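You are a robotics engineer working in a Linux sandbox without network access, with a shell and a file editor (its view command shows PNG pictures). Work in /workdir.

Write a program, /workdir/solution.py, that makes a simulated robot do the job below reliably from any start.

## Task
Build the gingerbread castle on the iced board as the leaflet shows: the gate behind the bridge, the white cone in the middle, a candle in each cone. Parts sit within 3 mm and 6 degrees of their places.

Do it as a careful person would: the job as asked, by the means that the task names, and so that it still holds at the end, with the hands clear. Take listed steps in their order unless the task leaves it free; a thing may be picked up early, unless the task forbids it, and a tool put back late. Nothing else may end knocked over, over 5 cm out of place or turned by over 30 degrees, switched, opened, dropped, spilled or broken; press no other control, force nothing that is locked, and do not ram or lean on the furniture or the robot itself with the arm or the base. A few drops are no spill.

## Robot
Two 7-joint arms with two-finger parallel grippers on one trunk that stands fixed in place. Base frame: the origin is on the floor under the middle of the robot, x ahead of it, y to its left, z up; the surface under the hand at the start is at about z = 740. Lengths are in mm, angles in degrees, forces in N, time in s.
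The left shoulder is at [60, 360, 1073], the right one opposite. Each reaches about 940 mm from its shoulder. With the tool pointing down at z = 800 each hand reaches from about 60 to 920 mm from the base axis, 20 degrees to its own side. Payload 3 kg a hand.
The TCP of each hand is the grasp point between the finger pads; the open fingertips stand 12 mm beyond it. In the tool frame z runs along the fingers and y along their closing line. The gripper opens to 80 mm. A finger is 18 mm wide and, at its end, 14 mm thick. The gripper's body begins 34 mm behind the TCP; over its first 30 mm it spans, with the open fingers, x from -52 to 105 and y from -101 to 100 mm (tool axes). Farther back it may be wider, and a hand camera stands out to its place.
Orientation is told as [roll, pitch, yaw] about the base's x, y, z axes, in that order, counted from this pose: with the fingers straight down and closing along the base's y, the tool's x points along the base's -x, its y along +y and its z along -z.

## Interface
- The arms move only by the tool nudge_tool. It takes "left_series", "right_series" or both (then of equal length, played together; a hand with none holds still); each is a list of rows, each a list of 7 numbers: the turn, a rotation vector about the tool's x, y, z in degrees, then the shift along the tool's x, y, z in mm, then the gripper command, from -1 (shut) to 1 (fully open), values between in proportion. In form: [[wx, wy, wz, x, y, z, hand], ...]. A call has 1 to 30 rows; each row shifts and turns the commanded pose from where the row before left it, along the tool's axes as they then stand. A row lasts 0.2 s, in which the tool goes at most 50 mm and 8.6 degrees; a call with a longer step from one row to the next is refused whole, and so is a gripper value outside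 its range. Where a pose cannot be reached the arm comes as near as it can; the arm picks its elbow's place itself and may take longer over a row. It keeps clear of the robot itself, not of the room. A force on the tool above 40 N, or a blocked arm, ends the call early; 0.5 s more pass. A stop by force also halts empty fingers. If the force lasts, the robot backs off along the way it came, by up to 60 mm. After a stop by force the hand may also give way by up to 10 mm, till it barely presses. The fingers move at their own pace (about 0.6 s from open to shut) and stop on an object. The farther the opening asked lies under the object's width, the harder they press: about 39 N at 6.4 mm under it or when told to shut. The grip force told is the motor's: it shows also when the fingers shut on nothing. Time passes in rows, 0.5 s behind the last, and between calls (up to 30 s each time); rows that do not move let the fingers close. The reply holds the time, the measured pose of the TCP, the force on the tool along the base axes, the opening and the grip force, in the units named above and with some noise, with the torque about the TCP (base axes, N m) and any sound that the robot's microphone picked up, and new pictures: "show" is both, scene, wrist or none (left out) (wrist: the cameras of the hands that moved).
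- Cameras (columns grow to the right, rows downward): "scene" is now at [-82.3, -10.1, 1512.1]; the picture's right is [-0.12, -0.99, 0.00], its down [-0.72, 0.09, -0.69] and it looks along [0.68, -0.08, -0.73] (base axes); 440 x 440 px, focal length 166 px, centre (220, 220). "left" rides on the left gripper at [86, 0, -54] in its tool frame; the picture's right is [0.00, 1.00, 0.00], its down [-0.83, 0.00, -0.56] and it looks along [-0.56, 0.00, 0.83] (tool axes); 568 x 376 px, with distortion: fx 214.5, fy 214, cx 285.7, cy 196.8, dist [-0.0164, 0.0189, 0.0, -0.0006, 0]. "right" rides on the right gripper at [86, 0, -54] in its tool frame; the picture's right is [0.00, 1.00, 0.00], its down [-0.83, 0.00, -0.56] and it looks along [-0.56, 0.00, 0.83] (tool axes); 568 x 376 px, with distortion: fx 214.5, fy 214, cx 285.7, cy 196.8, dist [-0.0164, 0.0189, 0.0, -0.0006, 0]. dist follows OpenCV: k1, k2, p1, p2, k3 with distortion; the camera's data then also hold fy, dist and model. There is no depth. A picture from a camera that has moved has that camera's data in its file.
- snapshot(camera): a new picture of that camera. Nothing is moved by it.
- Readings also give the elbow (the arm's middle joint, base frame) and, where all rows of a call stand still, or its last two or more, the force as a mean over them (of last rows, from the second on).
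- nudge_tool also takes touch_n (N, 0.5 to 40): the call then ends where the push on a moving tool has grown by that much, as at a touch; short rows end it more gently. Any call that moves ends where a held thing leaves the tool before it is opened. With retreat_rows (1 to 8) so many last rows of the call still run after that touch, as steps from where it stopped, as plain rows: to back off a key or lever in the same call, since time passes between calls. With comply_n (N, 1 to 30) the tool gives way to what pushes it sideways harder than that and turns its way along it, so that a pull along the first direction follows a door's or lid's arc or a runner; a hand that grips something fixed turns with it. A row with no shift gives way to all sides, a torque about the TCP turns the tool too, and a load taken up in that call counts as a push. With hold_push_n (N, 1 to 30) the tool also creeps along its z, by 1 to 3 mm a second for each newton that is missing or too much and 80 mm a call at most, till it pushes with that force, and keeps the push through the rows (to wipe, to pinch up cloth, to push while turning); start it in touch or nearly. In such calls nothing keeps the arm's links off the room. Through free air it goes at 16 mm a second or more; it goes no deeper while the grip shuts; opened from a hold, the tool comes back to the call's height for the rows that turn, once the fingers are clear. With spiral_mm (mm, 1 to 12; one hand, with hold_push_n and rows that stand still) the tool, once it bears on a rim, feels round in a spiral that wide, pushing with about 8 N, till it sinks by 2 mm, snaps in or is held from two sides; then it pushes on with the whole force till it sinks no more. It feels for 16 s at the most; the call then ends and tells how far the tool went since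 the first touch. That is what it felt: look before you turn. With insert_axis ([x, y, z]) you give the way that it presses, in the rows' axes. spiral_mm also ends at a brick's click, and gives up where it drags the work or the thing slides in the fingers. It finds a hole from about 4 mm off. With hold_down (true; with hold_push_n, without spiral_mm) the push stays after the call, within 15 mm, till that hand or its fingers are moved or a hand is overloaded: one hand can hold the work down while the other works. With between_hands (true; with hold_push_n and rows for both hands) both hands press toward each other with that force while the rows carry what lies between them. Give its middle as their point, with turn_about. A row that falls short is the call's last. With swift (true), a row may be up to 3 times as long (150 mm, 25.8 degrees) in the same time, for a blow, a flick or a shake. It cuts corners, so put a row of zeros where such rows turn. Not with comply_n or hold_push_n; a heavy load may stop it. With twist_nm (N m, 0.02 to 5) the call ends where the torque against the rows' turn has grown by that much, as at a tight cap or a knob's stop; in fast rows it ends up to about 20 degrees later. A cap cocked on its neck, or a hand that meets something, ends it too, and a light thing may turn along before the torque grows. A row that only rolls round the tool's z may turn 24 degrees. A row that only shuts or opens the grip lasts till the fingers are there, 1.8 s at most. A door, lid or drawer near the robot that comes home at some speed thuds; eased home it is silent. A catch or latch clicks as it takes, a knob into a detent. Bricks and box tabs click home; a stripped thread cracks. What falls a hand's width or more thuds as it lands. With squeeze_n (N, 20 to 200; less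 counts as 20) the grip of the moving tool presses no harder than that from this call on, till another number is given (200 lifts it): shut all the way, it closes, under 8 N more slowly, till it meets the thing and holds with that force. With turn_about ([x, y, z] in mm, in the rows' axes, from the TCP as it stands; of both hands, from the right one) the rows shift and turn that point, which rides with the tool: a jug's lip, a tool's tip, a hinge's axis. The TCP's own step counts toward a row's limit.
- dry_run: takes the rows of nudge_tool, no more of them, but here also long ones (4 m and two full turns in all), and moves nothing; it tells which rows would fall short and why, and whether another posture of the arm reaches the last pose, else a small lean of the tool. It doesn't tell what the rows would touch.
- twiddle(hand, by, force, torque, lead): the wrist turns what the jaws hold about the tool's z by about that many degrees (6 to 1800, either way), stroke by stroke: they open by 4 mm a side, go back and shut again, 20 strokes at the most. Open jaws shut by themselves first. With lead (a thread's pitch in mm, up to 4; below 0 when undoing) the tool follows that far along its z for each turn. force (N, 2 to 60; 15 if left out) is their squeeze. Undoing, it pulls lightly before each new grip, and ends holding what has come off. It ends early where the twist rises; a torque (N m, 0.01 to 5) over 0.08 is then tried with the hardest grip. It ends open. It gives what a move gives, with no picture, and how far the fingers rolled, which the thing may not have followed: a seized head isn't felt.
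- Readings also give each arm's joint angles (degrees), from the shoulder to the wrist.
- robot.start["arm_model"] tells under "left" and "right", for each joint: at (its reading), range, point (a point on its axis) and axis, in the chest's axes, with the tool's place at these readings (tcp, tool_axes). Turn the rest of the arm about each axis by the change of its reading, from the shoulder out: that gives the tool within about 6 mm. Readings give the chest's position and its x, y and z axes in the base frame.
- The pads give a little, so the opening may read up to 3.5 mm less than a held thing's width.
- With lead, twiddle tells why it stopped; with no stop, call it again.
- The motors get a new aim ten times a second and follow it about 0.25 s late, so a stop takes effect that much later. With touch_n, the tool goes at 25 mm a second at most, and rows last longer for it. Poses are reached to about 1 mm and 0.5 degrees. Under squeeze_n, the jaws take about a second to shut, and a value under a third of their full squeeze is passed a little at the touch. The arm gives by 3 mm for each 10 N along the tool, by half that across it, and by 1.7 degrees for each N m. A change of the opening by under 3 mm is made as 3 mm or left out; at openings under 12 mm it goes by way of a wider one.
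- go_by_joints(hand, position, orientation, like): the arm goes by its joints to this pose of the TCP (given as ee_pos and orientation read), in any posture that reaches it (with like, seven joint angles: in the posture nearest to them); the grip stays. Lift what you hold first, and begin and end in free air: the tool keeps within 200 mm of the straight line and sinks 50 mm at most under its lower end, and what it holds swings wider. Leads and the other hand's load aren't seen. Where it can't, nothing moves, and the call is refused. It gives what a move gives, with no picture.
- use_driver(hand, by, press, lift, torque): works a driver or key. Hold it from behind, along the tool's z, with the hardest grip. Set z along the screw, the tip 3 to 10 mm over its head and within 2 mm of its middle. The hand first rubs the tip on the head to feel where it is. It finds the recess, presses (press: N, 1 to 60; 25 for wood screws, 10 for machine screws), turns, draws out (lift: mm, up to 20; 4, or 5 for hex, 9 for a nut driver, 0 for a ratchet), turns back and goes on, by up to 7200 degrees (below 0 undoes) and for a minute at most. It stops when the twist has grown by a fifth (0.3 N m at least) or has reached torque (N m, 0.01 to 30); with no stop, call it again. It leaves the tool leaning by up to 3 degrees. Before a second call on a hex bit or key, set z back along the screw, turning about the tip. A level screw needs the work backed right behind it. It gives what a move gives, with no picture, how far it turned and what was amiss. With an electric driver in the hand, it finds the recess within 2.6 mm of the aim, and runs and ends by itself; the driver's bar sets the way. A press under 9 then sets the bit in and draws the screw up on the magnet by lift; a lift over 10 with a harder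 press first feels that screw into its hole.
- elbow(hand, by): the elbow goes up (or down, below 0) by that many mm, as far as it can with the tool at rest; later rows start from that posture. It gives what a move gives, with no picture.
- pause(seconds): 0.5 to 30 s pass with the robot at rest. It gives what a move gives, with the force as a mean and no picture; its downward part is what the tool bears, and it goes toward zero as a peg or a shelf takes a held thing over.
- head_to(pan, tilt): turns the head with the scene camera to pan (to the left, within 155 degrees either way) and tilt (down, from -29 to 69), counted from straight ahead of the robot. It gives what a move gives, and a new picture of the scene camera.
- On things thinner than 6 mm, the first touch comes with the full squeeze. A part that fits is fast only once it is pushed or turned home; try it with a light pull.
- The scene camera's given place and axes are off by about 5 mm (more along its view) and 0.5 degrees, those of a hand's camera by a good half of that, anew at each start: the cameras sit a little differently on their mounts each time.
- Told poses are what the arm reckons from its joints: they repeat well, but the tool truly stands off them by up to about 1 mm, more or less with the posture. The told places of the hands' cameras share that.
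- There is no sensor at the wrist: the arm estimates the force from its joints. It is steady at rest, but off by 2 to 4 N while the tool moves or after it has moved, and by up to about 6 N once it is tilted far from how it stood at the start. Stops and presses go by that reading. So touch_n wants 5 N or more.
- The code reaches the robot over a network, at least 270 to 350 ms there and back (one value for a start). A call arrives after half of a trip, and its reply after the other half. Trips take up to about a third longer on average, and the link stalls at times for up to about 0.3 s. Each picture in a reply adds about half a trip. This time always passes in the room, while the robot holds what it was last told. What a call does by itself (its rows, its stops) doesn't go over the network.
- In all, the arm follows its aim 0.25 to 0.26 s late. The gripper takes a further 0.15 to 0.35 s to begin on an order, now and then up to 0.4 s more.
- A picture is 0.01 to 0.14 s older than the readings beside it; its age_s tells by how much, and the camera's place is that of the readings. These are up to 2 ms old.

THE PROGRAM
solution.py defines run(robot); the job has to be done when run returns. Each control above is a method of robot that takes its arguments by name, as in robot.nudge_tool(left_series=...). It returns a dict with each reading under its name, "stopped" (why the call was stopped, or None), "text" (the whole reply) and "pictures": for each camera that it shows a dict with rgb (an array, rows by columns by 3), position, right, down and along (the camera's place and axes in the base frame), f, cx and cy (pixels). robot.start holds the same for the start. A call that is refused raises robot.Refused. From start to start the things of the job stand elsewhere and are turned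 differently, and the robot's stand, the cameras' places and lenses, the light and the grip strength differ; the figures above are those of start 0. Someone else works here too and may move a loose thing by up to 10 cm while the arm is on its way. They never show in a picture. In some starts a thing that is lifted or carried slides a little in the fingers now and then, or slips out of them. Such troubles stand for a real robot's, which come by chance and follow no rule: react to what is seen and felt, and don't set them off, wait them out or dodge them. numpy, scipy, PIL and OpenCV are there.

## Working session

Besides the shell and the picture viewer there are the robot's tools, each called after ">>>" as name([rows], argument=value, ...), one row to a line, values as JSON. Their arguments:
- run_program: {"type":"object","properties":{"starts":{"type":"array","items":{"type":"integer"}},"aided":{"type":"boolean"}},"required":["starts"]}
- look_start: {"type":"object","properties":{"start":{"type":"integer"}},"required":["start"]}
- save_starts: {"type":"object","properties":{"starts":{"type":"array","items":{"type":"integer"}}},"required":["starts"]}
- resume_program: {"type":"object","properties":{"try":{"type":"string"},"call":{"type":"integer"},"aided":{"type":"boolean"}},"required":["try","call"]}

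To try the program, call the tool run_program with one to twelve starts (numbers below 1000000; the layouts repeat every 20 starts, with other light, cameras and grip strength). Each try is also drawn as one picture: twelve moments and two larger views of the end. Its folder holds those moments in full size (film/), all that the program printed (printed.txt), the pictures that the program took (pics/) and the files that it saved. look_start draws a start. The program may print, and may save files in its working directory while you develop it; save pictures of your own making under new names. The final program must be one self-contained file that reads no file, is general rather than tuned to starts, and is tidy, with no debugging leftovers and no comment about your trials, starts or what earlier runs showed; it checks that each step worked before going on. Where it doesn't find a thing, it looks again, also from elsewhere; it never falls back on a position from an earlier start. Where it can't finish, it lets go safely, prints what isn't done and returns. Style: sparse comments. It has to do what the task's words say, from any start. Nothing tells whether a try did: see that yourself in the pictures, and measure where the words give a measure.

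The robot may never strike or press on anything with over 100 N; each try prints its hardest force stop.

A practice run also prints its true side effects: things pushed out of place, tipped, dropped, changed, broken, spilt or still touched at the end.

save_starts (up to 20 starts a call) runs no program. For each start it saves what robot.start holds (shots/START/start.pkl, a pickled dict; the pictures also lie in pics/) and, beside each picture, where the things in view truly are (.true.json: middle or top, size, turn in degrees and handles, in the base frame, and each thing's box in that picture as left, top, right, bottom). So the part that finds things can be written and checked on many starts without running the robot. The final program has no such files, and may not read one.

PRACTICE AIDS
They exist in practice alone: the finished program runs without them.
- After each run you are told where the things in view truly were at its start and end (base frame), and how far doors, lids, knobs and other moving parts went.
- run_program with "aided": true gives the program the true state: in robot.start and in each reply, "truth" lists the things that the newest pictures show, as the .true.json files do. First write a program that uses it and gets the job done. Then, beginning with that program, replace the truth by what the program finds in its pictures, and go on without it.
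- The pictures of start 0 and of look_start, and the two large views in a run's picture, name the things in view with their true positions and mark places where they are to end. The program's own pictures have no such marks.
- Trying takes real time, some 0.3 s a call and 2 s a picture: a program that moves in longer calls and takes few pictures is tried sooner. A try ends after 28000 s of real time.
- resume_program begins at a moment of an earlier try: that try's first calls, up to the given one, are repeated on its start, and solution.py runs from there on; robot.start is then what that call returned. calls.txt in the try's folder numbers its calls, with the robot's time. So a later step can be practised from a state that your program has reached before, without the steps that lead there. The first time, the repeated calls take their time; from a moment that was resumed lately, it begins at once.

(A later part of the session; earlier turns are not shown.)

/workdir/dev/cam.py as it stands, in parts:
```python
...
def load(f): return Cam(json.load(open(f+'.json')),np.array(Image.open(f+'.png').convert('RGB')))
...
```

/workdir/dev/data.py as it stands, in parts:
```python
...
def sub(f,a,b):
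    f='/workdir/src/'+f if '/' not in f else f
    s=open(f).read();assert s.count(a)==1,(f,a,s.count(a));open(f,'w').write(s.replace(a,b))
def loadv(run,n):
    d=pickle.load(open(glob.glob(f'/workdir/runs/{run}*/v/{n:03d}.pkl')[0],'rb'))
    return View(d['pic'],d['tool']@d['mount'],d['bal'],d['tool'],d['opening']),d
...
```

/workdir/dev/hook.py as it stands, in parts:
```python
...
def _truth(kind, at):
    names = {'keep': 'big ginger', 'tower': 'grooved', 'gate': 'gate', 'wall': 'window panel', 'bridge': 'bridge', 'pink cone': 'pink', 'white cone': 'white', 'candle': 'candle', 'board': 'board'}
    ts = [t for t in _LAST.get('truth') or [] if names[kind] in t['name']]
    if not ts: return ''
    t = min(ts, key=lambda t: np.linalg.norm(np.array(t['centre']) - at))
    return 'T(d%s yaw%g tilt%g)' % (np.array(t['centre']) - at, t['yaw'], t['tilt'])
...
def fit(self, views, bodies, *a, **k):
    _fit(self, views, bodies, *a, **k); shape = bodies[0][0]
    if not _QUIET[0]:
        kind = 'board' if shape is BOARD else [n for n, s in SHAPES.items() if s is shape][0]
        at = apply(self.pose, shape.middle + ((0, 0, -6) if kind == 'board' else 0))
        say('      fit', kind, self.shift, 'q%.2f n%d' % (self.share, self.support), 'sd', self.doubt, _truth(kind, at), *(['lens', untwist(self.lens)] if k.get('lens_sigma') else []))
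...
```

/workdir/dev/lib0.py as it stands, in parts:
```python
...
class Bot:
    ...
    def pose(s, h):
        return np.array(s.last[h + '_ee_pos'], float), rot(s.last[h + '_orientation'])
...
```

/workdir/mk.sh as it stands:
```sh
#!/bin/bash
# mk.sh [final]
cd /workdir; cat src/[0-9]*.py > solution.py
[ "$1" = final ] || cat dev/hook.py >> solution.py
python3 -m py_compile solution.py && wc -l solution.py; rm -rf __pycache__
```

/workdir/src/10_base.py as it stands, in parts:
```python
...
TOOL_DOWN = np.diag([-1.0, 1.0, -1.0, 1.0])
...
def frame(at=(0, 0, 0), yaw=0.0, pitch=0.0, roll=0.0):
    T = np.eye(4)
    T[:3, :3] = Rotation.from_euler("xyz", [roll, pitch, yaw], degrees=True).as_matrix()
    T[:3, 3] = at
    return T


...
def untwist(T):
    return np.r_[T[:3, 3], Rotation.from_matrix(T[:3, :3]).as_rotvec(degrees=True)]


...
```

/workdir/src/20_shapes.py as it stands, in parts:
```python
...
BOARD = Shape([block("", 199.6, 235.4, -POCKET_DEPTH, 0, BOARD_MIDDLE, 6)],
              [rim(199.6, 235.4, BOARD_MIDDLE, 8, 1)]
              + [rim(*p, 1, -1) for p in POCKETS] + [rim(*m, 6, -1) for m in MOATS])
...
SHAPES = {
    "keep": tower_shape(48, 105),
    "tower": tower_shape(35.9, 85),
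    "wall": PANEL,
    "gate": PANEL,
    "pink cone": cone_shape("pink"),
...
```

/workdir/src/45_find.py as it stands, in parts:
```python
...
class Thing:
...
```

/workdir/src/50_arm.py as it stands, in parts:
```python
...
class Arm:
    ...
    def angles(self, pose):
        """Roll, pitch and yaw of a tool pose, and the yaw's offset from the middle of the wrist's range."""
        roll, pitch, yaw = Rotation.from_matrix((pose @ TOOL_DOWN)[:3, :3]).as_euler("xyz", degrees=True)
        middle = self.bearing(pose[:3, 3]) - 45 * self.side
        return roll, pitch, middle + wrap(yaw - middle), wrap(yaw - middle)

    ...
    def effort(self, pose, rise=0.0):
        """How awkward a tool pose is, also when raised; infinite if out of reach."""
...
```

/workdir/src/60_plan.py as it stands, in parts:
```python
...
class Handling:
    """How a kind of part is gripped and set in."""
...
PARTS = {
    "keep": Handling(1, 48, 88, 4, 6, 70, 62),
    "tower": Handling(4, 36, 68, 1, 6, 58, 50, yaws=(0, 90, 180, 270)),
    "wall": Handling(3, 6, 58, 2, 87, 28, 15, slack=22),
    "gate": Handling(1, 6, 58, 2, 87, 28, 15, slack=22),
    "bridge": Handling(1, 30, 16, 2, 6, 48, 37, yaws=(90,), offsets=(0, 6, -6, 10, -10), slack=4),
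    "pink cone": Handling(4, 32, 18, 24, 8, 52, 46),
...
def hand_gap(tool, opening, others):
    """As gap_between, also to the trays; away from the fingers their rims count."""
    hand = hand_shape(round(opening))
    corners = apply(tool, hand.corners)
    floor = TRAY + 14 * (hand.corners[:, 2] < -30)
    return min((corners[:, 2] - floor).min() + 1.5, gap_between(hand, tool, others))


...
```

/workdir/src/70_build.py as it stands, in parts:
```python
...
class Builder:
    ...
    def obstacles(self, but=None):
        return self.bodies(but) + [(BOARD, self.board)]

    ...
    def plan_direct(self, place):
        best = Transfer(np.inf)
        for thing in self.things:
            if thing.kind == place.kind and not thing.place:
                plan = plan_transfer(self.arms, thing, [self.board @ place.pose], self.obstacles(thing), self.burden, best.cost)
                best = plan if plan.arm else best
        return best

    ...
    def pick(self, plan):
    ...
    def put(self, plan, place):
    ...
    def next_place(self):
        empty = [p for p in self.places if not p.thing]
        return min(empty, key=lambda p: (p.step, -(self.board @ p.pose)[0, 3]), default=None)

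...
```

View /workdir/runs/008_start0/film.png

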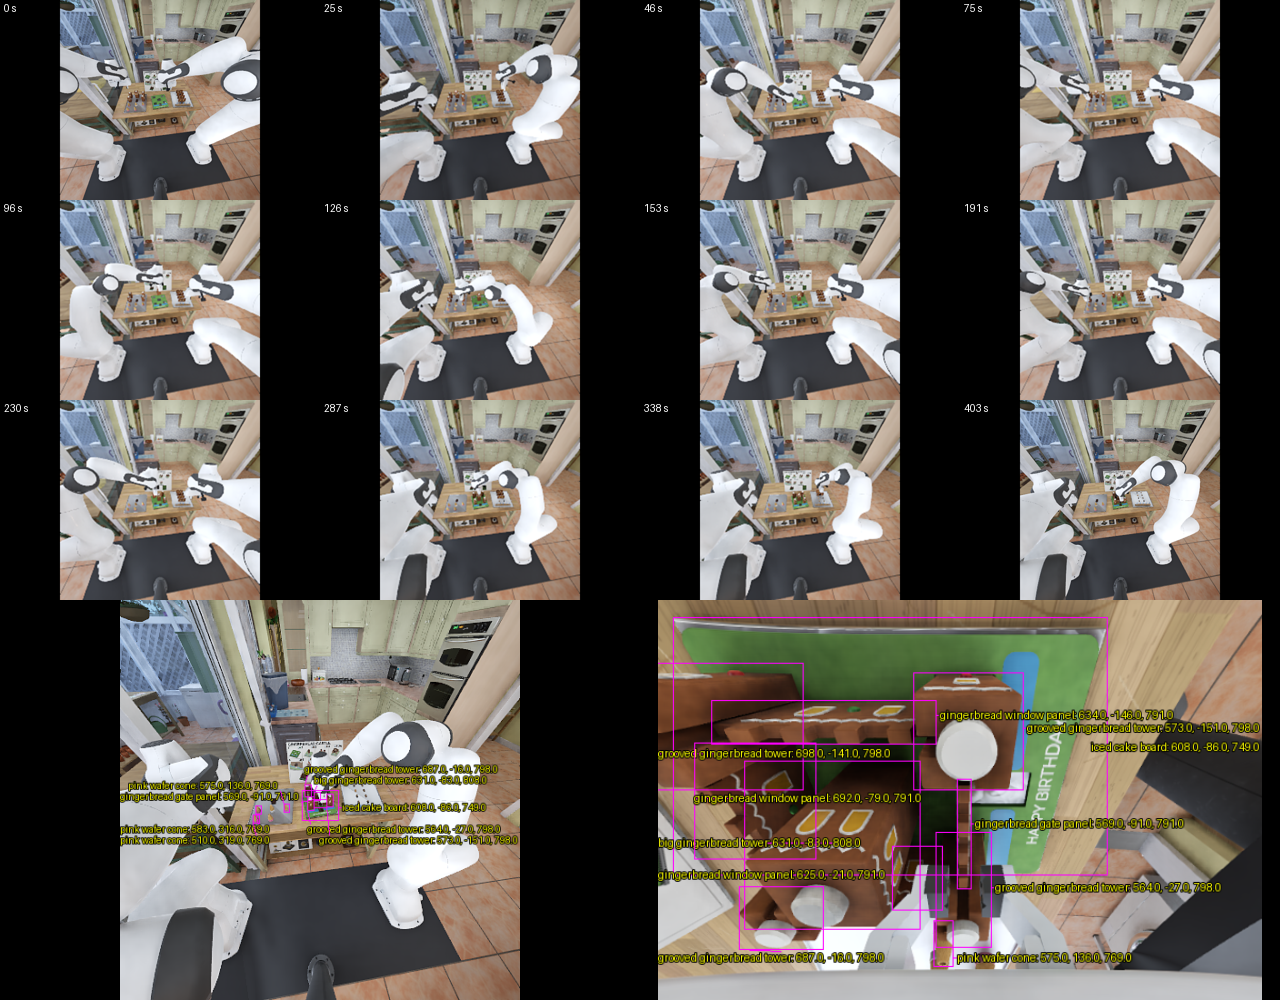

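```bash
cd /workdir && sed -n '/^PLAN 7/,$p' runs/008_start0/log.txt | cut -c1-150 | head -90
```

```text
PLAN 7 wall right direct cost 7.4 grasp 0 [ 0.  84.8] [ 0.  94.8] short 15.6 0.2s
  look 39 right [ 569.9 -390.3  842.1] [-0.1  0.3 84.8] open 27.0 t=254
      fit wall [-0.7 -0.2 -0.1  0.   0.  -0.1] q0.79 n163 sd [0.9 0.1 0.5 0.  0.  0.1] T(d[ 0.3 -0.1  0.2] yaw-95 tilt0)
    feel False err [-0.3  0.5 -0.9] [ 0.1 -0.2 -0.2] F [-0.1, 0.7, -0.1]
  look 40 right [ 569.6 -389.4  801.9] [-0.1 -0.2 84.8] open 27.0 t=258
      fit wall [ 0.4 -0.3  0.1 -0.  -0.  -0.2] q0.68 n141 sd [1.3 0.1 0.6 0.  0.  0.1] T(d[ 0.  -0.4  0. ] yaw-95 tilt0)
  look 41 right [691.8 -78.9 947.7] [-0.1 -0.1 94.6] open 5.9 t=268
      fit wall [ 0.4 -0.   0.5  0.1 -1.3  0.2] q0.79 n98 sd [1.4 0.1 0.9 0.2 1.8 0.2] T(d[ 0.1 -0.1  0.7] yaw-85 tilt0)
      fit board [-1.1 -0.2 -0.2 -0.1 -0.   0.1] q0.73 n469 sd [0.1 0.1 0.2 0.1 0.1 0.1] T(d[ 0.1 -1.2  0.2] yaw-85 tilt0)
  look 42 right [691.7 -76.8 915.3] [ 0.1  0.9 95.1] open 5.9 t=271
      fit wall [ 0.2 -0.  -1.8  0.1  0.1 -0. ] q0.65 n87 sd [1.5 0.1 2.1 0.3 2.1 0.2] T(d[ 0.2  0.5 -0.7] yaw-85 tilt1)
      fit board [-0.1  0.2 -0.2 -0.1 -0.   0.1] q0.74 n453 sd [0.1 0.1 0.2 0.1 0.1 0.1] T(d[-0.  -1.3  0.2] yaw-85 tilt0)
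    feel False err [ 0.1 -0.8 -0.7] [-0.  -0.1  0. ] F [1.0, 0.7, -0.7]
  look 43 right [691.4 -77.6 856.1] [ 0.2  0.9 95.1] open 14.9 t=286
      fit board [-0.1  0.  -0.1 -0.1 -0.   0.1] q0.62 n348 sd [0.1 0.1 0.1 0.  0.1 0.1] T(d[-0.  -1.4  0. ] yaw-85 tilt0)
      fit wall [ 0.1  0.3 -0.8 -0.2  0.   0.2] q0.80 n34 sd [1.5 0.8 2.8 0.8 1.  0.9] T(d[ 0.8 -1.9  1.1] yaw-85 tilt0)
PLAN 6 wall right direct cost 7.1 grasp 0 [ 0.  84.7] [0.1 5. ] short 15.6 0.2s
  look 44 right [ 627.7 -395.3  841.3] [-0.2 -0.1 84.8] open 28.1 t=292
      fit wall [-0.9 -0.3 -0.   0.   0.   0. ] q0.79 n165 sd [0.9 0.1 0.5 0.  0.  0.1] T(d[0.5 0.5 0.1] yaw-95 tilt0)
    feel False err [0.3 0.9 0.1] [-0.3 -0.1 -0. ] F [0.7, 0.5, -0.2]
  look 45 right [ 627.8 -394.8  802.1] [ 0.3 -0.1 84.7] open 28.1 t=296
      fit wall [ 0.1 -0.1  0.1 -0.  -0.  -0.2] q0.68 n138 sd [1.1 0.1 0.5 0.  0.  0.1] T(d[ 0.4  0.5 -0. ] yaw-95 tilt0)
  look 46 right [ 635.6 -143.9  947.7] [ 0.1 -0.2  5.4] open 5.9 t=306
      fit wall [-0.6  0.   0.9 -0.1 -1.1  0.2] q0.87 n104 sd [1.3 0.1 1.  0.2 1.9 0.1] T(d[-0.1 -0.2  0.3] yaw-175 tilt0)
      fit board [ 0.3 -0.1  0.  -0.1 -0.  -0.2] q0.73 n510 sd [0.1 0.1 0.2 0.1 0.1 0.1] T(d[ 0.1 -1.2 -0. ] yaw-85 tilt0)
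  look 47 right [ 635.1 -144.9  915.8] [-0.2  1.   4.8] open 5.9 t=309
      fit wall [-0.2 -0.   0.1  0.   0.1  0. ] q0.86 n93 sd [1.3 0.1 0.8 0.2 2.  0.2] T(d[-0.2 -0.1  1.3] yaw-175 tilt1)
      fit board [ 0.2 -0.   0.1 -0.1 -0.  -0.1] q0.73 n508 sd [0.1 0.1 0.2 0.1 0.1 0.1] T(d[ 0.1 -1.  -0.1] yaw-85 tilt0)
    feel False err [-1.3 -0.8 -1. ] [-0.1 -0.1 -0.2] F [1.9, 1.6, 1.3]
  look 48 right [ 633.4 -145.8  855.3] [-0.4  1.   5.3] open 14.9 t=324
      fit board [ 0.4 -0.1  0.3  0.  -0.  -0. ] q0.66 n405 sd [0.1 0.1 0.1 0.1 0.1 0. ] T(d[ 0.1 -0.6 -0.3] yaw-85 tilt0)
      fit wall [ 0.1 -0.2 -1.1  0.1  0.   0.3] q0.85 n36 sd [1.5 0.8 2.6 0.8 1.  0.9] T(d[-1.  -0.5  0.8] yaw-175 tilt0)
PLAN 8 wall right direct cost 7.2 grasp 0 [ 0.  84.7] [-0.   4.8] short 15.6 0.1s
  look 49 right [ 742.3 -404.4  840.9] [ 0.  -0.1 84.7] open 28.1 t=331
      fit wall [-0.  -0.3 -0.1  0.   0.   0.1] q0.79 n180 sd [0.7 0.1 0.5 0.  0.  0.2] T(d[ 0.2 -0.8  0.2] yaw-95 tilt0)
    feel False err [ 0.2 -0.4 -0.5] [ 0.  -0.1  0.1] F [0.6, 0.8, -0.5]
  look 50 right [ 743.  -405.6  801.7] [ 0.  -0.1 84.7] open 28.1 t=335
      fit wall [-0.9 -0.2 -0.  -0.   0.  -0.1] q0.71 n147 sd [0.9 0.1 0.4 0.  0.  0.1] T(d[0.1 0.1 0.2] yaw-95 tilt0)
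  look 51 right [625.3 -22.3 947.6] [-0.2 -0.3  4.7] open 5.9 t=345
      fit wall [-0.6 -0.   0.9  0.1 -1.1  0.1] q0.82 n100 sd [1.4 0.1 0.8 0.2 2.  0.2] T(d[-0.   0.4  1.2] yaw-175 tilt0)
      fit board [-0.2  0.1  0.4  0.  -0.  -0. ] q0.73 n520 sd [0.1 0.1 0.2 0.1 0.1 0.1] T(d[ 0.  -0.8 -0.4] yaw-85 tilt0)
  look 52 right [624.7 -21.2 916.1] [0.1 1.2 4.7] open 5.9 t=348
      fit wall [-0.7  0.  -0.2  0.1  0.9  0.1] q0.85 n96 sd [1.5 0.1 1.1 0.2 2.4 0.2] T(d[0.  0.3 0.4] yaw-175 tilt1)
      fit board [-0.  -0.2  0.2  0.  -0.  -0. ] q0.68 n480 sd [0.1 0.1 0.2 0.1 0.1 0. ] T(d[ 0.2 -0.8 -0.2] yaw-85 tilt0)
    feel False err [-0.2  0.6 -0.5] [-0.1 -0.1 -0. ] F [0.4, 0.9, -0.5]
  look 53 right [623.6 -21.1 856.1] [ 0.3 -0.1  5. ] open 14.9 t=364
      fit board [-0.  -0.4  0.3 -0.  -0.  -0. ] q0.59 n364 sd [0.1 0.1 0.1 0.1 0.1 0. ] T(d[ 0.6 -0.8 -0.3] yaw-85 tilt0)
      fit wall [ 0.1  0.4  0.3 -0.1  0.   0.5] q0.71 n28 sd [1.5 0.8 2.8 0.8 1.  1.1] T(d[ 0.8  0.1 -0.4] yaw-175 tilt0)
PLAN 5 gate right direct cost 6.9 grasp 0 [ 0.  84.8] [ 0.1 94.7] short 15.6 0.1s
  look 54 right [ 685.5 -399.6  842.6] [ 0.4  0.  85. ] open 28.1 t=371
      fit wall [-0.6  0.1  0.   0.   0.  -0.1] q0.76 n154 sd [0.9 0.1 0.5 0.  0.  0.1] T(d[-50.9 254.4  14.1] yaw-175 tilt0)
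    feel False err [ 0.7 -0.8 -0.1] [0.1 0.  0.2] F [0.8, 0.5, -0.7]
  look 55 right [ 685.4 -401.3  802.1] [-0.1 -0.  84.5] open 28.1 t=375
      fit wall [-0.8 -0.3  0.  -0.   0.  -0.1] q0.67 n138 sd [1.  0.1 0.4 0.  0.  0.1] T(d[-51.1 255.2  14.1] yaw-175 tilt0)
  look 56 right [567.4 -88.4 947.7] [-0.   0.2 95. ] open 5.9 t=383
      fit wall [-1.1 -0.   1.1 -0.1 -0.8  0.2] q0.85 n105 sd [1.3 0.1 0.8 0.2 2.1 0.2] T(d[  57.8   66.  -130.5] yaw-175 tilt0)
      fit board [-0.   0.3  0.6  0.  -0.   0. ] q0.68 n533 sd [0.1 0.1 0.2 0.1 0.1 0.1] T(d[ 0.3 -0.9 -0.5] yaw-85 tilt0)
  look 57 right [567.3 -89.7 916.4] [-0.2  0.9 94.9] open 5.9 t=386
      fit wall [-0.4  0.  -0.1  0.   0.4 -0. ] q0.77 n85 sd [1.5 0.1 1.1 0.3 2.5 0.2] T(d[ 66.8 -57.6 -99.2] yaw-175 tilt0)
      fit board [ 0.4 -0.3  0.2  0.  -0.  -0. ] q0.65 n498 sd [0.1 0.1 0.2 0.1 0.1 0.1] T(d[ 0.5 -0.5 -0.2] yaw-85 tilt0)
    feel False err [ 0.5 -0.6 -1.4] [ 0.3 -0.   0. ] F [-0.1, 0.7, 0.1]
  look 58 right [568.  -90.4 856. ] [-0.4  0.4 94.9] open 14.9 t=403
      fit board [ 0.1  0.3 -0.   0.   0.   0. ] q0.62 n415 sd [0.1 0.1 0.1 0.  0.  0. ] T(d[ 0.2 -0.5  0. ] yaw-85 tilt0)
      fit wall [ 0.  -0.5 -0.1  0.5  0.  -0.2] q0.76 n34 sd [1.5 0.8 2.7 0.8 1.  0.9] T(d[ 65.4 -57.2   0.3] yaw-175 tilt0)
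TROUBLE there is no way to bring a bridge to its place
```

```bash
cd /workdir && cat > dev/t.py <<'E'
exec(open('/workdir/dev/data.py').read())
class R: pass
def builder(run,n):
    v,d=loadv(run,n);r=R();r.start=pickle.load(open('/workdir/shots/0/start.pkl','rb'))
    b=Builder(r);b.board=d['board']
    for k,P,pl,_ in d['things']:
        t=Thing(k,P);b.things.append(t)
        if pl is not None: t.place=b.places[pl];t.place.thing=t
    return b
b=builder('008',58)
t=[t for t in b.things if t.kind=='bridge'][0];part=PARTS['bridge'];o=b.obstacles(t);arm=b.arms[1]
tg=b.board@b.places[9].pose
for k,g in enumerate(part.grasps):
    print(k,untwist(g@TOOL_DOWN@frame(yaw=0))[:3],'pick',[round(hand_gap(t.pose@u@g,part.before,o),1) for u in part.turns],'put',[round(hand_gap(tg@u@g,part.after,o),1) for u in part.turns],[round(arm.effort(tg@u@g,130),1) for u in part.turns],[round(arm.effort(t.pose@u@g,130),1) for u in part.turns])
E
python3 dev/t.py | sed 's/np.float64//g' | head -40
```

```text
0 [ 0.  0. 16.] pick [(8.0), (8.0)] put [(-8.0), (-21.7)] [(0.7), (0.6)] [(2.4), (0.1)]
1 [-0. -6. 16.] pick [(8.0), (8.0)] put [(-10.9), (-19.0)] [(0.8), (0.6)] [(2.4), (0.1)]
2 [ 0.  6. 16.] pick [(8.0), (8.0)] put [(-13.9), (-21.0)] [(0.7), (0.6)] [(2.4), (0.1)]
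3 [ -0. -10.  16.] pick [(8.0), (8.0)] put [(-12.1), (-19.0)] [(0.8), (0.6)] [(2.4), (0.1)]
4 [ 0. 10. 16.] pick [(8.0), (8.0)] put [(-18.0), (-17.0)] [(0.7), (0.6)] [(2.4), (0.1)]
5 [ 0.  0. 16.] pick [(6.6), (6.6)] put [(-18.9), (-17.2)] [(2.2), (2.1)] [(3.9), (1.6)]
6 [-0. -6. 16.] pick [(6.6), (6.6)] put [(-14.0), (-21.7)] [(2.3), (2.1)] [(3.9), (1.6)]
7 [ 0.  6. 16.] pick [(4.1), (6.6)] put [(-18.9), (-11.2)] [(2.2), (2.1)] [(3.9), (1.6)]
8 [ -0. -10.  16.] pick [(6.6), (6.6)] put [(-10.0), (-21.7)] [(2.3), (2.1)] [(3.9), (1.6)]
9 [ 0. 10. 16.] pick [(0.5), (6.6)] put [(-18.9), (-10.0)] [(2.2), (2.1)] [(3.9), (1.6)]
10 [ 0.  0. 16.] pick [(6.6), (6.6)] put [(-7.4), (-20.5)] [(2.3), (2.1)] [(3.9), (1.6)]
11 [-0. -6. 16.] pick [(6.6), (6.6)] put [(-6.4), (-21.7)] [(2.3), (2.1)] [(3.9), (1.6)]
12 [ 0.  6. 16.] pick [(6.6), (5.3)] put [(-7.5), (-21.7)] [(2.2), (2.1)] [(3.9), (1.6)]
13 [ -0. -10.  16.] pick [(6.6), (6.6)] put [(-5.7), (-20.7)] [(2.3), (2.1)] [(3.9), (1.6)]
14 [ 0. 10. 16.] pick [(6.6), (1.9)] put [(-11.4), (-21.7)] [(2.2), (2.0)] [(3.9), (1.6)]
15 [ 0.  0. 16.] pick [(1.6), (5.5)] put [(-18.7), (-8.9)] [(6.7), (6.6)] [(8.4), (6.1)]
16 [-0. -6. 16.] pick [(5.5), (5.5)] put [(-19.0), (-10.9)] [(6.7), (6.6)] [(8.4), (6.1)]
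17 [ 0.  6. 16.] pick [(-4.1), (5.5)] put [(-18.9), (-3.4)] [(6.7), (6.6)] [(8.4), (6.1)]
18 [ -0. -10.  16.] pick [(5.5), (5.5)] put [(-18.9), (-11.7)] [(6.8), (6.6)] [(8.4), (6.1)]
19 [ 0. 10. 16.] pick [(-7.8), (5.5)] put [(-21.2), (-2.0)] [(6.7), (6.6)] [(8.4), (6.1)]
20 [ 0.  0. 16.] pick [(5.5), (5.5)] put [(-2.0), (-21.7)] [(6.8), (6.6)] [(8.4), (6.1)]
21 [-0. -6. 16.] pick [(5.5), (5.5)] put [(-2.0), (-19.2)] [(6.8), (6.6)] [(8.4), (6.1)]
22 [ 0.  6. 16.] pick [(5.5), (3.4)] put [(-2.6), (-20.5)] [(6.8), (6.5)] [(8.4), (6.1)]
23 [ -0. -10.  16.] pick [(5.5), (2.6)] put [(-2.0), (-20.5)] [(6.8), (6.6)] [(8.4), (6.1)]
24 [ 0. 10. 16.] pick [(5.5), (-0.3)] put [(-4.5), (-21.7)] [(6.7), (6.5)] [(8.4), (6.1)]
25 [ 0.  0. 16.] pick [(-8.9), (4.8)] put [(-20.4), (-2.7)] [(14.2), (14.1)] [(15.9), (13.6)]
26 [-0. -6. 16.] pick [(-3.7), (4.8)] put [(-18.9), (-2.7)] [(14.2), (14.1)] [(15.9), (13.6)]
27 [ 0.  6. 16.] pick [(-13.0), (4.8)] put [(-21.4), (-2.7)] [(14.2), (14.1)] [(15.9), (13.6)]
28 [ -0. -10.  16.] pick [(-0.2), (4.8)] put [(-18.9), (-2.7)] [(14.2), (14.1)] [(15.9), (13.6)]
29 [ 0. 10. 16.] pick [(-12.8), (4.8)] put [(-18.6), (-2.7)] [(14.2), (14.1)] [(15.9), (13.6)]
30 [ 0.  0. 16.] pick [(-1.9), (-1.9)] put [(-2.7), (-20.5)] [(14.3), (14.0)] [(15.9), (13.6)]
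31 [-0. -6. 16.] pick [(-1.9), (-1.9)] put [(-2.7), (-18.9)] [(14.3), (14.1)] [(15.9), (13.6)]
32 [ 0.  6. 16.] pick [(-1.9), (-1.9)] put [(-2.7), (-21.7)] [(14.3), (14.0)] [(15.9), (13.6)]
33 [ -0. -10.  16.] pick [(-1.9), (-3.6)] put [(-2.7), (-18.6)] [(14.3), (14.1)] [(15.9), (13.6)]
34 [ 0. 10. 16.] pick [(-1.9), (-1.9)] put [(-2.7), (-20.5)] [(14.3), (14.0)] [(15.9), (13.6)]
35 [ 0.  0. 16.] pick [(-13.0), (-0.0)] put [(-28.9), (-2.9)] [(29.3), (27.1)] [(28.9), (28.6)]
36 [-0. -6. 16.] pick [(-12.9), (-0.0)] put [(-31.2), (-2.9)] [(28.4), (27.1)] [(28.9), (27.4)]
37 [ 0.  6. 16.] pick [(-12.8), (-0.0)] put [(-27.9), (-2.9)] [(30.2), (27.1)] [(28.9), (29.8)]
38 [ -0. -10.  16.] pick [(-11.4), (-0.0)] put [(-28.2), (-2.9)] [(27.8), (27.1)] [(28.9), (26.6)]
39 [ 0. 10. 16.] pick [(-12.9), (-0.0)] put [(-30.5), (-2.9)] [(30.8), (27.0)] [(28.9), (30.5)]
```

```bash
cd /workdir && python3 - <<'E'
exec(open('/workdir/dev/data.py').read())
sub('60_plan.py','Handling(1, 30, 16, 2, 6, 48, 37, yaws=(90,), offsets=(0, 6, -6, 10, -10), slack=4)','Handling(1, 30, 17, 2, 6, 48, 37, yaws=(90,), offsets=(0, 6, -6, 10, -10), slack=5)')
sub('/workdir/dev/hook.py',"""kind = 'board' if shape is BOARD else [n for n, s in SHAPES.items() if s is shape][0]""","""kind = 'board' if shape is BOARD else [n for n, s in SHAPES.items() if s is shape][0].replace('wall', 'panel')""")
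sub('/workdir/dev/hook.py',"""'gate': 'gate', 'wall': 'window panel',""","""'panel': 'panel',""")
E
cat >> dev/data.py <<'E'
class _R:
    def snapshot(s,camera): return s.start
def builder(run,n):
    v,d=loadv(run,n);r=_R();r.start=pickle.load(open('/workdir/shots/0/start.pkl','rb'))
    b=Builder(r);b.board=d['board']
    for k,P,pl,_ in d['things']:
        t=Thing(k,P);b.things.append(t)
        if pl is not None: t.place=b.places[pl];t.place.thing=t
    return b
E
cat > dev/t.py <<'E'
exec(open('/workdir/dev/data.py').read())
b=builder('008',58)
while place:=b.next_place():
    p=b.plan_direct(place);print(place.kind,p.cost,p.arm and (p.arm.name,p.grasp,p.put.short,np.array(p.arm.angles(p.pick.tool)),np.array(p.arm.angles(p.put.tool))))
    p.thing.pose=p.put.pose;p.thing.place=place;place.thing=p.thing
E
python3 dev/t.py; ./mk.sh
```

```text
bridge 18.223982349961304 ('left', 20, np.float64(4.6052611873970815), array([  0.  , -20.  ,  -2.81,  55.25]), array([ -0.01, -20.03,   4.74,  93.05]))
pink cone 1.2746954195228239e-05 ('right', 0, 0.0, array([ 0. ,  0. , 90. ,  1.1]), array([-0.03, -0.  , 64.73,  0.69]))
pink cone 2.393448811554765e-05 ('left', 0, 0.0, array([  0. ,   0. , -60. ,   1.4]), array([  0.02,  -0.02, -70.27,   5.78]))
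pink cone 2.290900275621801e-05 ('left', 0, 0.0, array([  0.  ,   0.  , -45.  ,   4.87]), array([  0.03,  -0.01, -85.27,   4.62]))
pink cone 2.0606036779855927e-05 ('left', 0, 0.0, array([  0.  ,   0.  , -45.  ,   5.21]), array([  0.03,  -0.01, -85.27,  -2.65]))
white cone 1.3025775545419261e-05 ('left', 0, 0.0, array([  0.  ,   0.  , -60.  ,  -0.45]), array([  0.03,  -0.01, -85.27,  -2.33]))
candle 1.2825494537008361e-05 ('right', 0, 0.0, array([ 0.  ,  0.  , 30.  , -1.75]), array([-0.03, -0.  , 64.73,  0.68]))
candle 2.584541040986097e-05 ('right', 0, 0.0, array([ 0.  ,  0.  , 45.  , -2.14]), array([-0.03,  0.  , 79.73,  5.99]))
candle 1.3931352727903385e-05 ('right', 0, 0.0, array([ 0.  ,  0.  , 45.  ,  3.01]), array([-0.03, -0.  , 64.73, -2.49]))
candle 3.532290192427411e-05 ('right', 0, 0.0, array([ 0.  ,  0.  , 30.  , -6.89]), array([-0.03,  0.  , 79.73,  1.19]))
candle 5.314364066770105e-05 ('right', 0, 0.0, array([ 0.  ,  0.  , 45.  , -7.14]), array([-0.03, -0.  , 64.73, -6.16]))
1275 solution.py
```

>>> run_program(starts=[0,3,14], aided=true)

```text
start 0: the program ran to its end; ended at 418 s after 187 calls; force stops 0; side effects: none; picture: runs/009_start0/film.png
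truly, at the start (base frame, mm): iced cake board middle [608.0, -86.0, 749.0], turned -85.0 degrees; big gingerbread tower middle [736.0, 219.0, 800.0], turned -93.0 degrees; grooved gingerbread tower middle [740.0, 309.0, 790.0], turned -93.0 degrees; grooved gingerbread tower middle [732.0, 129.0, 790.0], turned -93.0 degrees; grooved gingerbread tower middle [660.0, 312.0, 790.0], turned -3.0 degrees; grooved gingerbread tower middle [652.0, 133.0, 790.0], turned 87.0 degrees; gingerbread gate panel middle [685.0, -400.0, 777.0], turned -95.0 degrees; gingerbread window panel middle [743.0, -406.0, 777.0], turned -95.0 degrees; gingerbread window panel middle [628.0, -395.0, 777.0], turned -95.0 degrees; gingerbread window panel middle [570.0, -390.0, 777.0], turned -95.0 degrees; pink wafer cone middle [583.0, 316.0, 769.0], turned -93.0 degrees; birthday candle middle [512.0, -304.0, 772.0], turned -95.0 degrees; pink wafer cone middle [575.0, 136.0, 769.0], turned -93.0 degrees; birthday candle middle [508.0, -344.0, 772.0], turned -95.0 degrees; pink wafer cone middle [510.0, 319.0, 769.0], turned -93.0 degrees; birthday candle middle [504.0, -384.0, 772.0], turned -95.0 degrees
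truly, at the end (base frame, mm): iced cake board middle [608.0, -86.0, 749.0], turned -85.0 degrees; big gingerbread tower middle [630.0, -84.0, 808.0], turned -85.0 degrees; grooved gingerbread tower middle [687.0, -16.0, 798.0], turned -176.0 degrees; grooved gingerbread tower middle [563.0, -26.0, 798.0], turned -85.0 degrees; grooved gingerbread tower middle [573.0, -151.0, 798.0], turned 5.0 degrees; grooved gingerbread tower middle [697.0, -141.0, 798.0], turned 95.0 degrees; gingerbread gate panel middle [568.0, -90.0, 791.0], turned -85.0 degrees; gingerbread window panel middle [623.0, -22.0, 791.0], turned -175.0 degrees; gingerbread window panel middle [691.0, -79.0, 791.0], turned -85.0 degrees; gingerbread window panel middle [634.0, -145.0, 791.0], turned -175.0 degrees; birthday candle middle [512.0, -304.0, 772.0], turned -95.0 degrees; pink wafer cone middle [575.0, 136.0, 769.0], turned -93.0 degrees; birthday candle middle [508.0, -344.0, 772.0], turned -95.0 degrees; pink wafer cone middle [510.0, 319.0, 769.0], turned -93.0 degrees; birthday candle middle [504.0, -384.0, 772.0], turned -95.0 degrees; pink wafer cone middle [506.0, 229.0, 769.0], turned -93.0 degrees
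Not done: the bridge is not where it was
calls [177, 61] clock 417.7 cpu 22

start 3: the program ran to its end; ended at 132 s after 56 calls; force stops 0; side effects: gb tower3 is still touched; picture: runs/009_start3/film.png
truly, at the start (base frame, mm): iced cake board middle [612.0, -91.0, 749.0], turned -170.0 degrees; big gingerbread tower middle [678.0, 227.0, 800.0], turned -87.0 degrees; grooved gingerbread tower middle [674.0, 316.0, 790.0], turned -87.0 degrees; grooved gingerbread tower middle [682.0, 137.0, 790.0], turned -87.0 degrees; grooved gingerbread tower middle [594.0, 313.0, 790.0], turned 3.0 degrees; grooved gingerbread tower middle [602.0, 133.0, 790.0], turned 93.0 degrees; gingerbread gate panel middle [626.0, -425.0, 777.0], turned -98.0 degrees; gingerbread window panel middle [684.0, -433.0, 777.0], turned -98.0 degrees; gingerbread window panel middle [569.0, -417.0, 777.0], turned -98.0 degrees; gingerbread window panel middle [511.0, -409.0, 777.0], turned -98.0 degrees; pink wafer cone middle [517.0, 309.0, 769.0], turned -87.0 degrees; birthday candle middle [457.0, -321.0, 772.0], turned -98.0 degrees; pink wafer cone middle [525.0, 129.0, 769.0], turned -87.0 degrees; birthday candle middle [452.0, -361.0, 772.0], turned -98.0 degrees; pink wafer cone middle [444.0, 306.0, 769.0], turned -87.0 degrees; birthday candle middle [446.0, -400.0, 772.0], turned -98.0 degrees
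truly, at the end (base frame, mm): iced cake board middle [612.0, -91.0, 749.0], turned -170.0 degrees; big gingerbread tower middle [616.0, -112.0, 808.0], turned -80.0 degrees; grooved gingerbread tower middle [674.0, 316.0, 790.0], turned -87.0 degrees; grooved gingerbread tower middle [682.0, 137.0, 790.0], turned -87.0 degrees; grooved gingerbread tower middle [594.0, 313.0, 790.0], turned 3.0 degrees; grooved gingerbread tower middle [688.0, -163.0, 803.0], turned 100.0 degrees; gingerbread gate panel middle [626.0, -425.0, 777.0], turned -98.0 degrees; gingerbread window panel middle [684.0, -433.0, 777.0], turned -98.0 degrees; gingerbread window panel middle [569.0, -417.0, 777.0], turned -98.0 degrees; gingerbread window panel middle [511.0, -409.0, 777.0], turned -98.0 degrees; pink wafer cone middle [517.0, 309.0, 769.0], turned -87.0 degrees; birthday candle middle [457.0, -321.0, 772.0], turned -98.0 degrees; pink wafer cone middle [525.0, 129.0, 769.0], turned -87.0 degrees; birthday candle middle [452.0, -361.0, 772.0], turned -98.0 degrees; pink wafer cone middle [444.0, 306.0, 769.0], turned -87.0 degrees; birthday candle middle [446.0, -400.0, 772.0], turned -98.0 degrees
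Not done: the tower does not go in
calls [54, 21] clock 131.9 cpu 10

start 14: the program ran to its end; ended at 208 s after 94 calls; force stops 1, the hardest at 260 N; side effects: patio door is still touched; picture: runs/009_start14/film.png
truly, at the start (base frame, mm): iced cake board middle [713.0, -189.0, 749.0], turned -83.0 degrees; big gingerbread tower middle [769.0, 117.0, 800.0], turned -92.0 degrees; grooved gingerbread tower middle [773.0, 207.0, 790.0], turned -92.0 degrees; grooved gingerbread tower middle [765.0, 27.0, 790.0], turned -92.0 degrees; grooved gingerbread tower middle [693.0, 210.0, 790.0], turned -2.0 degrees; grooved gingerbread tower middle [685.0, 30.0, 790.0], turned 88.0 degrees; gingerbread gate panel middle [720.0, -490.0, 777.0], turned -91.0 degrees; gingerbread window panel middle [778.0, -491.0, 777.0], turned -91.0 degrees; gingerbread window panel middle [662.0, -489.0, 777.0], turned -91.0 degrees; gingerbread window panel middle [604.0, -489.0, 777.0], turned -91.0 degrees; pink wafer cone middle [616.0, 214.0, 769.0], turned -92.0 degrees; birthday candle middle [539.0, -408.0, 772.0], turned -91.0 degrees; pink wafer cone middle [608.0, 34.0, 769.0], turned -92.0 degrees; birthday candle middle [539.0, -448.0, 772.0], turned -91.0 degrees; pink wafer cone middle [543.0, 217.0, 769.0], turned -92.0 degrees; birthday candle middle [538.0, -488.0, 772.0], turned -91.0 degrees
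truly, at the end (base frame, mm): iced cake board middle [713.0, -189.0, 749.0], turned -83.0 degrees; big gingerbread tower middle [734.0, -186.0, 808.0], turned -83.0 degrees; grooved gingerbread tower middle [773.0, 207.0, 790.0], turned -92.0 degrees; grooved gingerbread tower middle [789.0, -117.0, 798.0], turned -173.0 degrees; grooved gingerbread tower middle [693.0, 210.0, 790.0], turned -2.0 degrees; grooved gingerbread tower middle [804.0, -241.0, 798.0], turned 97.0 degrees; gingerbread gate panel middle [720.0, -490.0, 777.0], turned -91.0 degrees; gingerbread window panel middle [778.0, -491.0, 777.0], turned -91.0 degrees; gingerbread window panel middle [662.0, -489.0, 777.0], turned -91.0 degrees; gingerbread window panel middle [604.0, -489.0, 777.0], turned -91.0 degrees; pink wafer cone middle [616.0, 214.0, 769.0], turned -92.0 degrees; birthday candle middle [539.0, -408.0, 772.0], turned -91.0 degrees; pink wafer cone middle [608.0, 34.0, 769.0], turned -92.0 degrees; birthday candle middle [539.0, -448.0, 772.0], turned -91.0 degrees; pink wafer cone middle [543.0, 217.0, 769.0], turned -92.0 degrees; birthday candle middle [538.0, -488.0, 772.0], turned -91.0 degrees
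Not done: the left arm was stopped: stopped in row 7 (left hand): the force on the tool passed its limit at 260 N (the readings are from after the stop); the commanded pose is now the measured one
calls [89, 32] clock 207.7 cpu 12
```

View /workdir/runs/009_start14/film.png

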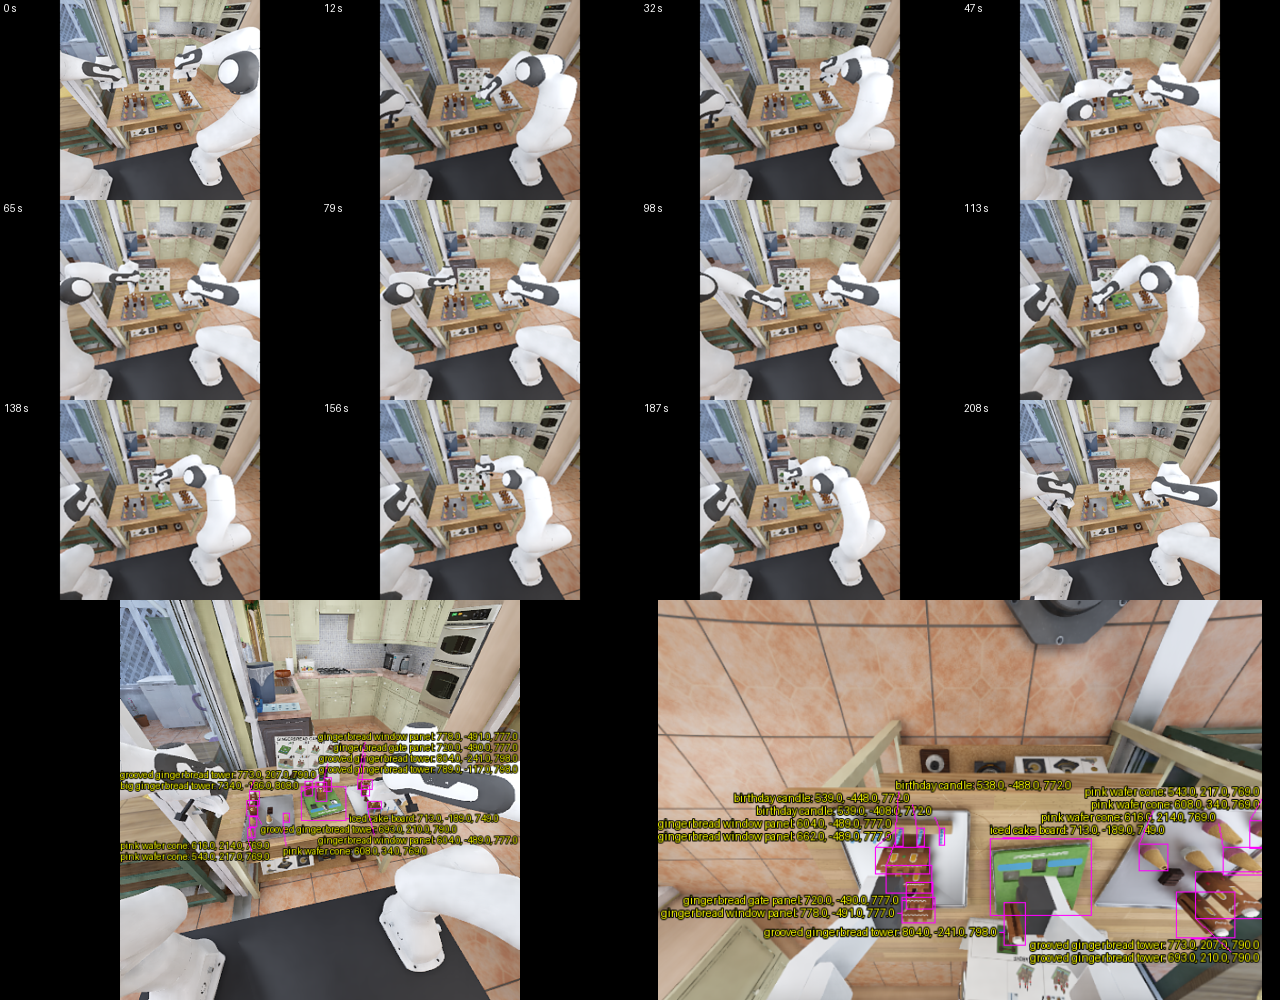

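```bash
cd /workdir; grep -v "fit " runs/009_start14/log.txt | tail -22 | cut -c1-200; tail -5 runs/009_start14/calls.txt | cut -c1-600; echo; tail -12 runs/009_start3/log.txt | cut -c1-170; echo;  tail -12 runs/009_start0/log.txt | cut -c1-170
```

```text
  look 21 right [ 734.5 -185.6  858.5] [ 0.   0.  96.6] open 48.0 t=130
    feel False err [-0.4 -0.1  1.2] [-0.  -0.2 -0.2] F [-0.1, 0.4, 1.4]
  look 22 right [ 734.4 -186.   897.2] [-0.2 -0.3 96.9] open 62.0 t=139
PLAN 3 tower right direct cost 0.2 grasp 0 [ 0.  87.8] [-0.  96.8] short 0.0 0.1s
  look 23 right [685.3  29.4 868.8] [ 0.2  0.2 87.9] open 58.0 t=144
    feel False err [-0.3  0.8 -0.2] [0.2 0.3 0.1] F [-0.5, 0.0, 0.7]
  look 24 right [684.7  30.9 811.7] [-0.3  0.2 87.4] open 58.0 t=148
  look 25 right [ 803.4 -241.1  955.5] [ 0.1 -0.3 97. ] open 36.0 t=157
  look 26 right [ 803.8 -240.4  838.4] [-0.1  0.3 97. ] open 36.0 t=160
    feel False err [ 0.6 -0.7  1.1] [-0.2  0.3  0.4] F [-0.1, -0.1, 1.0]
  look 27 right [ 803.8 -240.4  877.6] [-0.4  0.9 96.5] open 50.0 t=169
PLAN 4 tower right direct cost 7.3 grasp 10 [-10.   87.6] [-9.9  6.9] short 0.0 0.1s
  look 28 right [763.9  25.6 869.9] [  0.  -10.2  87.8] open 58.0 t=174
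    feel False err [ 0.1  0.4 -0.1] [ 0.  -0.2  0.2] F [-0.6, -0.2, 0.2]
  look 29 right [765.  27. 812.] [  0.  -10.2  87.3] open 58.0 t=179
  look 30 right [ 789.9 -117.2  958.3] [-0.2 -9.9  7. ] open 36.0 t=188
  look 31 right [ 788.5 -117.4  838.6] [  0.1 -10.3   6.9] open 36.0 t=192
    feel False err [ 1.1 -0.1  1.5] [-0.1  0.2 -0. ] F [-1.3, -0.4, 1.5]
  look 32 right [ 789.1 -117.5  877.5] [  0.2 -10.    6.9] open 50.0 t=201
PLAN 2 tower left RELAY cost 1.2 grasp 0 [  0.  -92.7] [0. 0.] short 0.0 0.2s
    stop left stopped in row 7 (left hand): the force on the tool passed its limit at 260 N (the readings are from after the stop) [] [-0.5, 0.5, 1.6] t=208
TROUBLE the left arm was stopped: stopped in row 7 (left hand): the force on the tool passed its limit at 260 N (the readings are from after the stop); the commanded pose is now the measured one
90 199.6 s nudge_tool
91 200.6 s nudge_tool
92 205.2 s nudge_tool
93 205.6 s dry_run
94 207.7 s nudge_tool

    feel False err [ 0.5  0.1 -0.3] [-0.1  0.  -0. ] F [-0.5, 0.1, -0.7]
  look 19 right [602.5 132.9 811.7] [ 0.1  0.  92.6] open 57.1 t=116
      fit tower [ 0.2 -0.1 -0.  -0.  -0.   0.2] q0.71 n92 sd [0.3 0.1 0.2 0.  0.  0.5] T(d[-0.2  0.1 -0.3] yaw93 tilt0)
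  look 20 right [ 687.  -164.3  956.9] [-0.2 -0.2 99.3] open 36.1 t=125
      fit tower [ 0.1 -0.  -0.  -0.1  0.4  0.1] q0.78 n94 sd [0.3 0.1 0.2 0.1 0.3 0.4] T(d[-0.1  0.5  0.5] yaw99 tilt0)
      fit board [-0.6  0.   0.3  0.  -0.   0. ] q0.88 n256 sd [0.2 0.2 0.3 0.1 0.1 0.1] T(d[-0.3 -0.3 -0.3] yaw-170 tilt0)
  look 21 right [ 687.2 -162.6  838.2] [-0.2 -0.2 99.8] open 36.1 t=128
      fit tower [ 0.1  0.  -0.   0.  -0.1  0. ] q0.77 n98 sd [0.3 0.1 0.2 0.2 0.3 0.4] T(d[-0.3  0.8  0.2] yaw100 tilt0)
      fit board [-0.1  0.5  0.1  0.  -0.   0. ] q0.81 n156 sd [0.2 0.2 0.3 0.1 0.1 0.1] T(d[-0.5  0.2 -0.1] yaw-170 tilt0)
    stop right stopped in row 7 (right hand): touch [] [-1.0, 0.5, -0.9] t=132
    feel True err [0.2 0.3 5.4] [ 0.1 -0.3  0.1] F [-1.0, 0.5, -0.9]
TROUBLE the tower does not go in

      fit board [-0.   0.  -0.1  0.   0.  -0. ] q0.68 n522 sd [0.1 0.1 0.2 0.1 0.1 0.1] T(d[ 0.5 -0.8  0.1] yaw-85 tilt0)
    feel False err [ 0.1 -0.1  1.7] [ 0.1 -0.3 -0. ] F [0.3, 0.5, 0.2]
  look 59 right [567.4 -89.4 855.5] [ 0.   0.1 95. ] open 14.9 t=403
      fit board [ 0.1  0.  -0.1  0.   0.   0.1] q0.69 n464 sd [0.1 0.1 0.1 0.  0.1 0. ] T(d[ 0.4 -0.6  0.1] yaw-85 tilt0)
      fit panel [ 0.1 -0.1 -0.6  0.   0.  -0.6] q0.70 n28 sd [1.5 0.9 2.7 0.8 1.  1.1] T(d[ 0.3 -1.5  0.8] yaw-85 tilt0)
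PLAN 9 bridge left direct cost 18.7 grasp 20 [-20.   -2.7] [-20.    4.8] short 4.6 0.6s
  look 60 left [657.2 222.  792. ] [ -0.1 -19.8  -2.5] open 47.0 t=414
      fit bridge [-0.2  2.2 -1.   0.  -0.  -0.1] q0.87 n56 sd [0.1 0.8 0.3 0.  0.  0.5] T(d[-2.4  0.1  1. ] yaw-93 tilt0)
    feel False err [-0.1 -0.4 -0.5] [ 0.1 -0.3 -0.3] F [1.0, 0.3, 1.1]
  look 61 left [658.7 222.1 759.8] [ -0.2 -20.3  -2.5] open 47.0 t=418
      fit bridge [0. 0. 0. 0. 0. 0.] q0.00 n0 sd [3.  3.  0.6 0.  0.  1.5] T(d[-2.4  0.1  1. ] yaw-93 tilt0)
TROUBLE the bridge is not where it was
```

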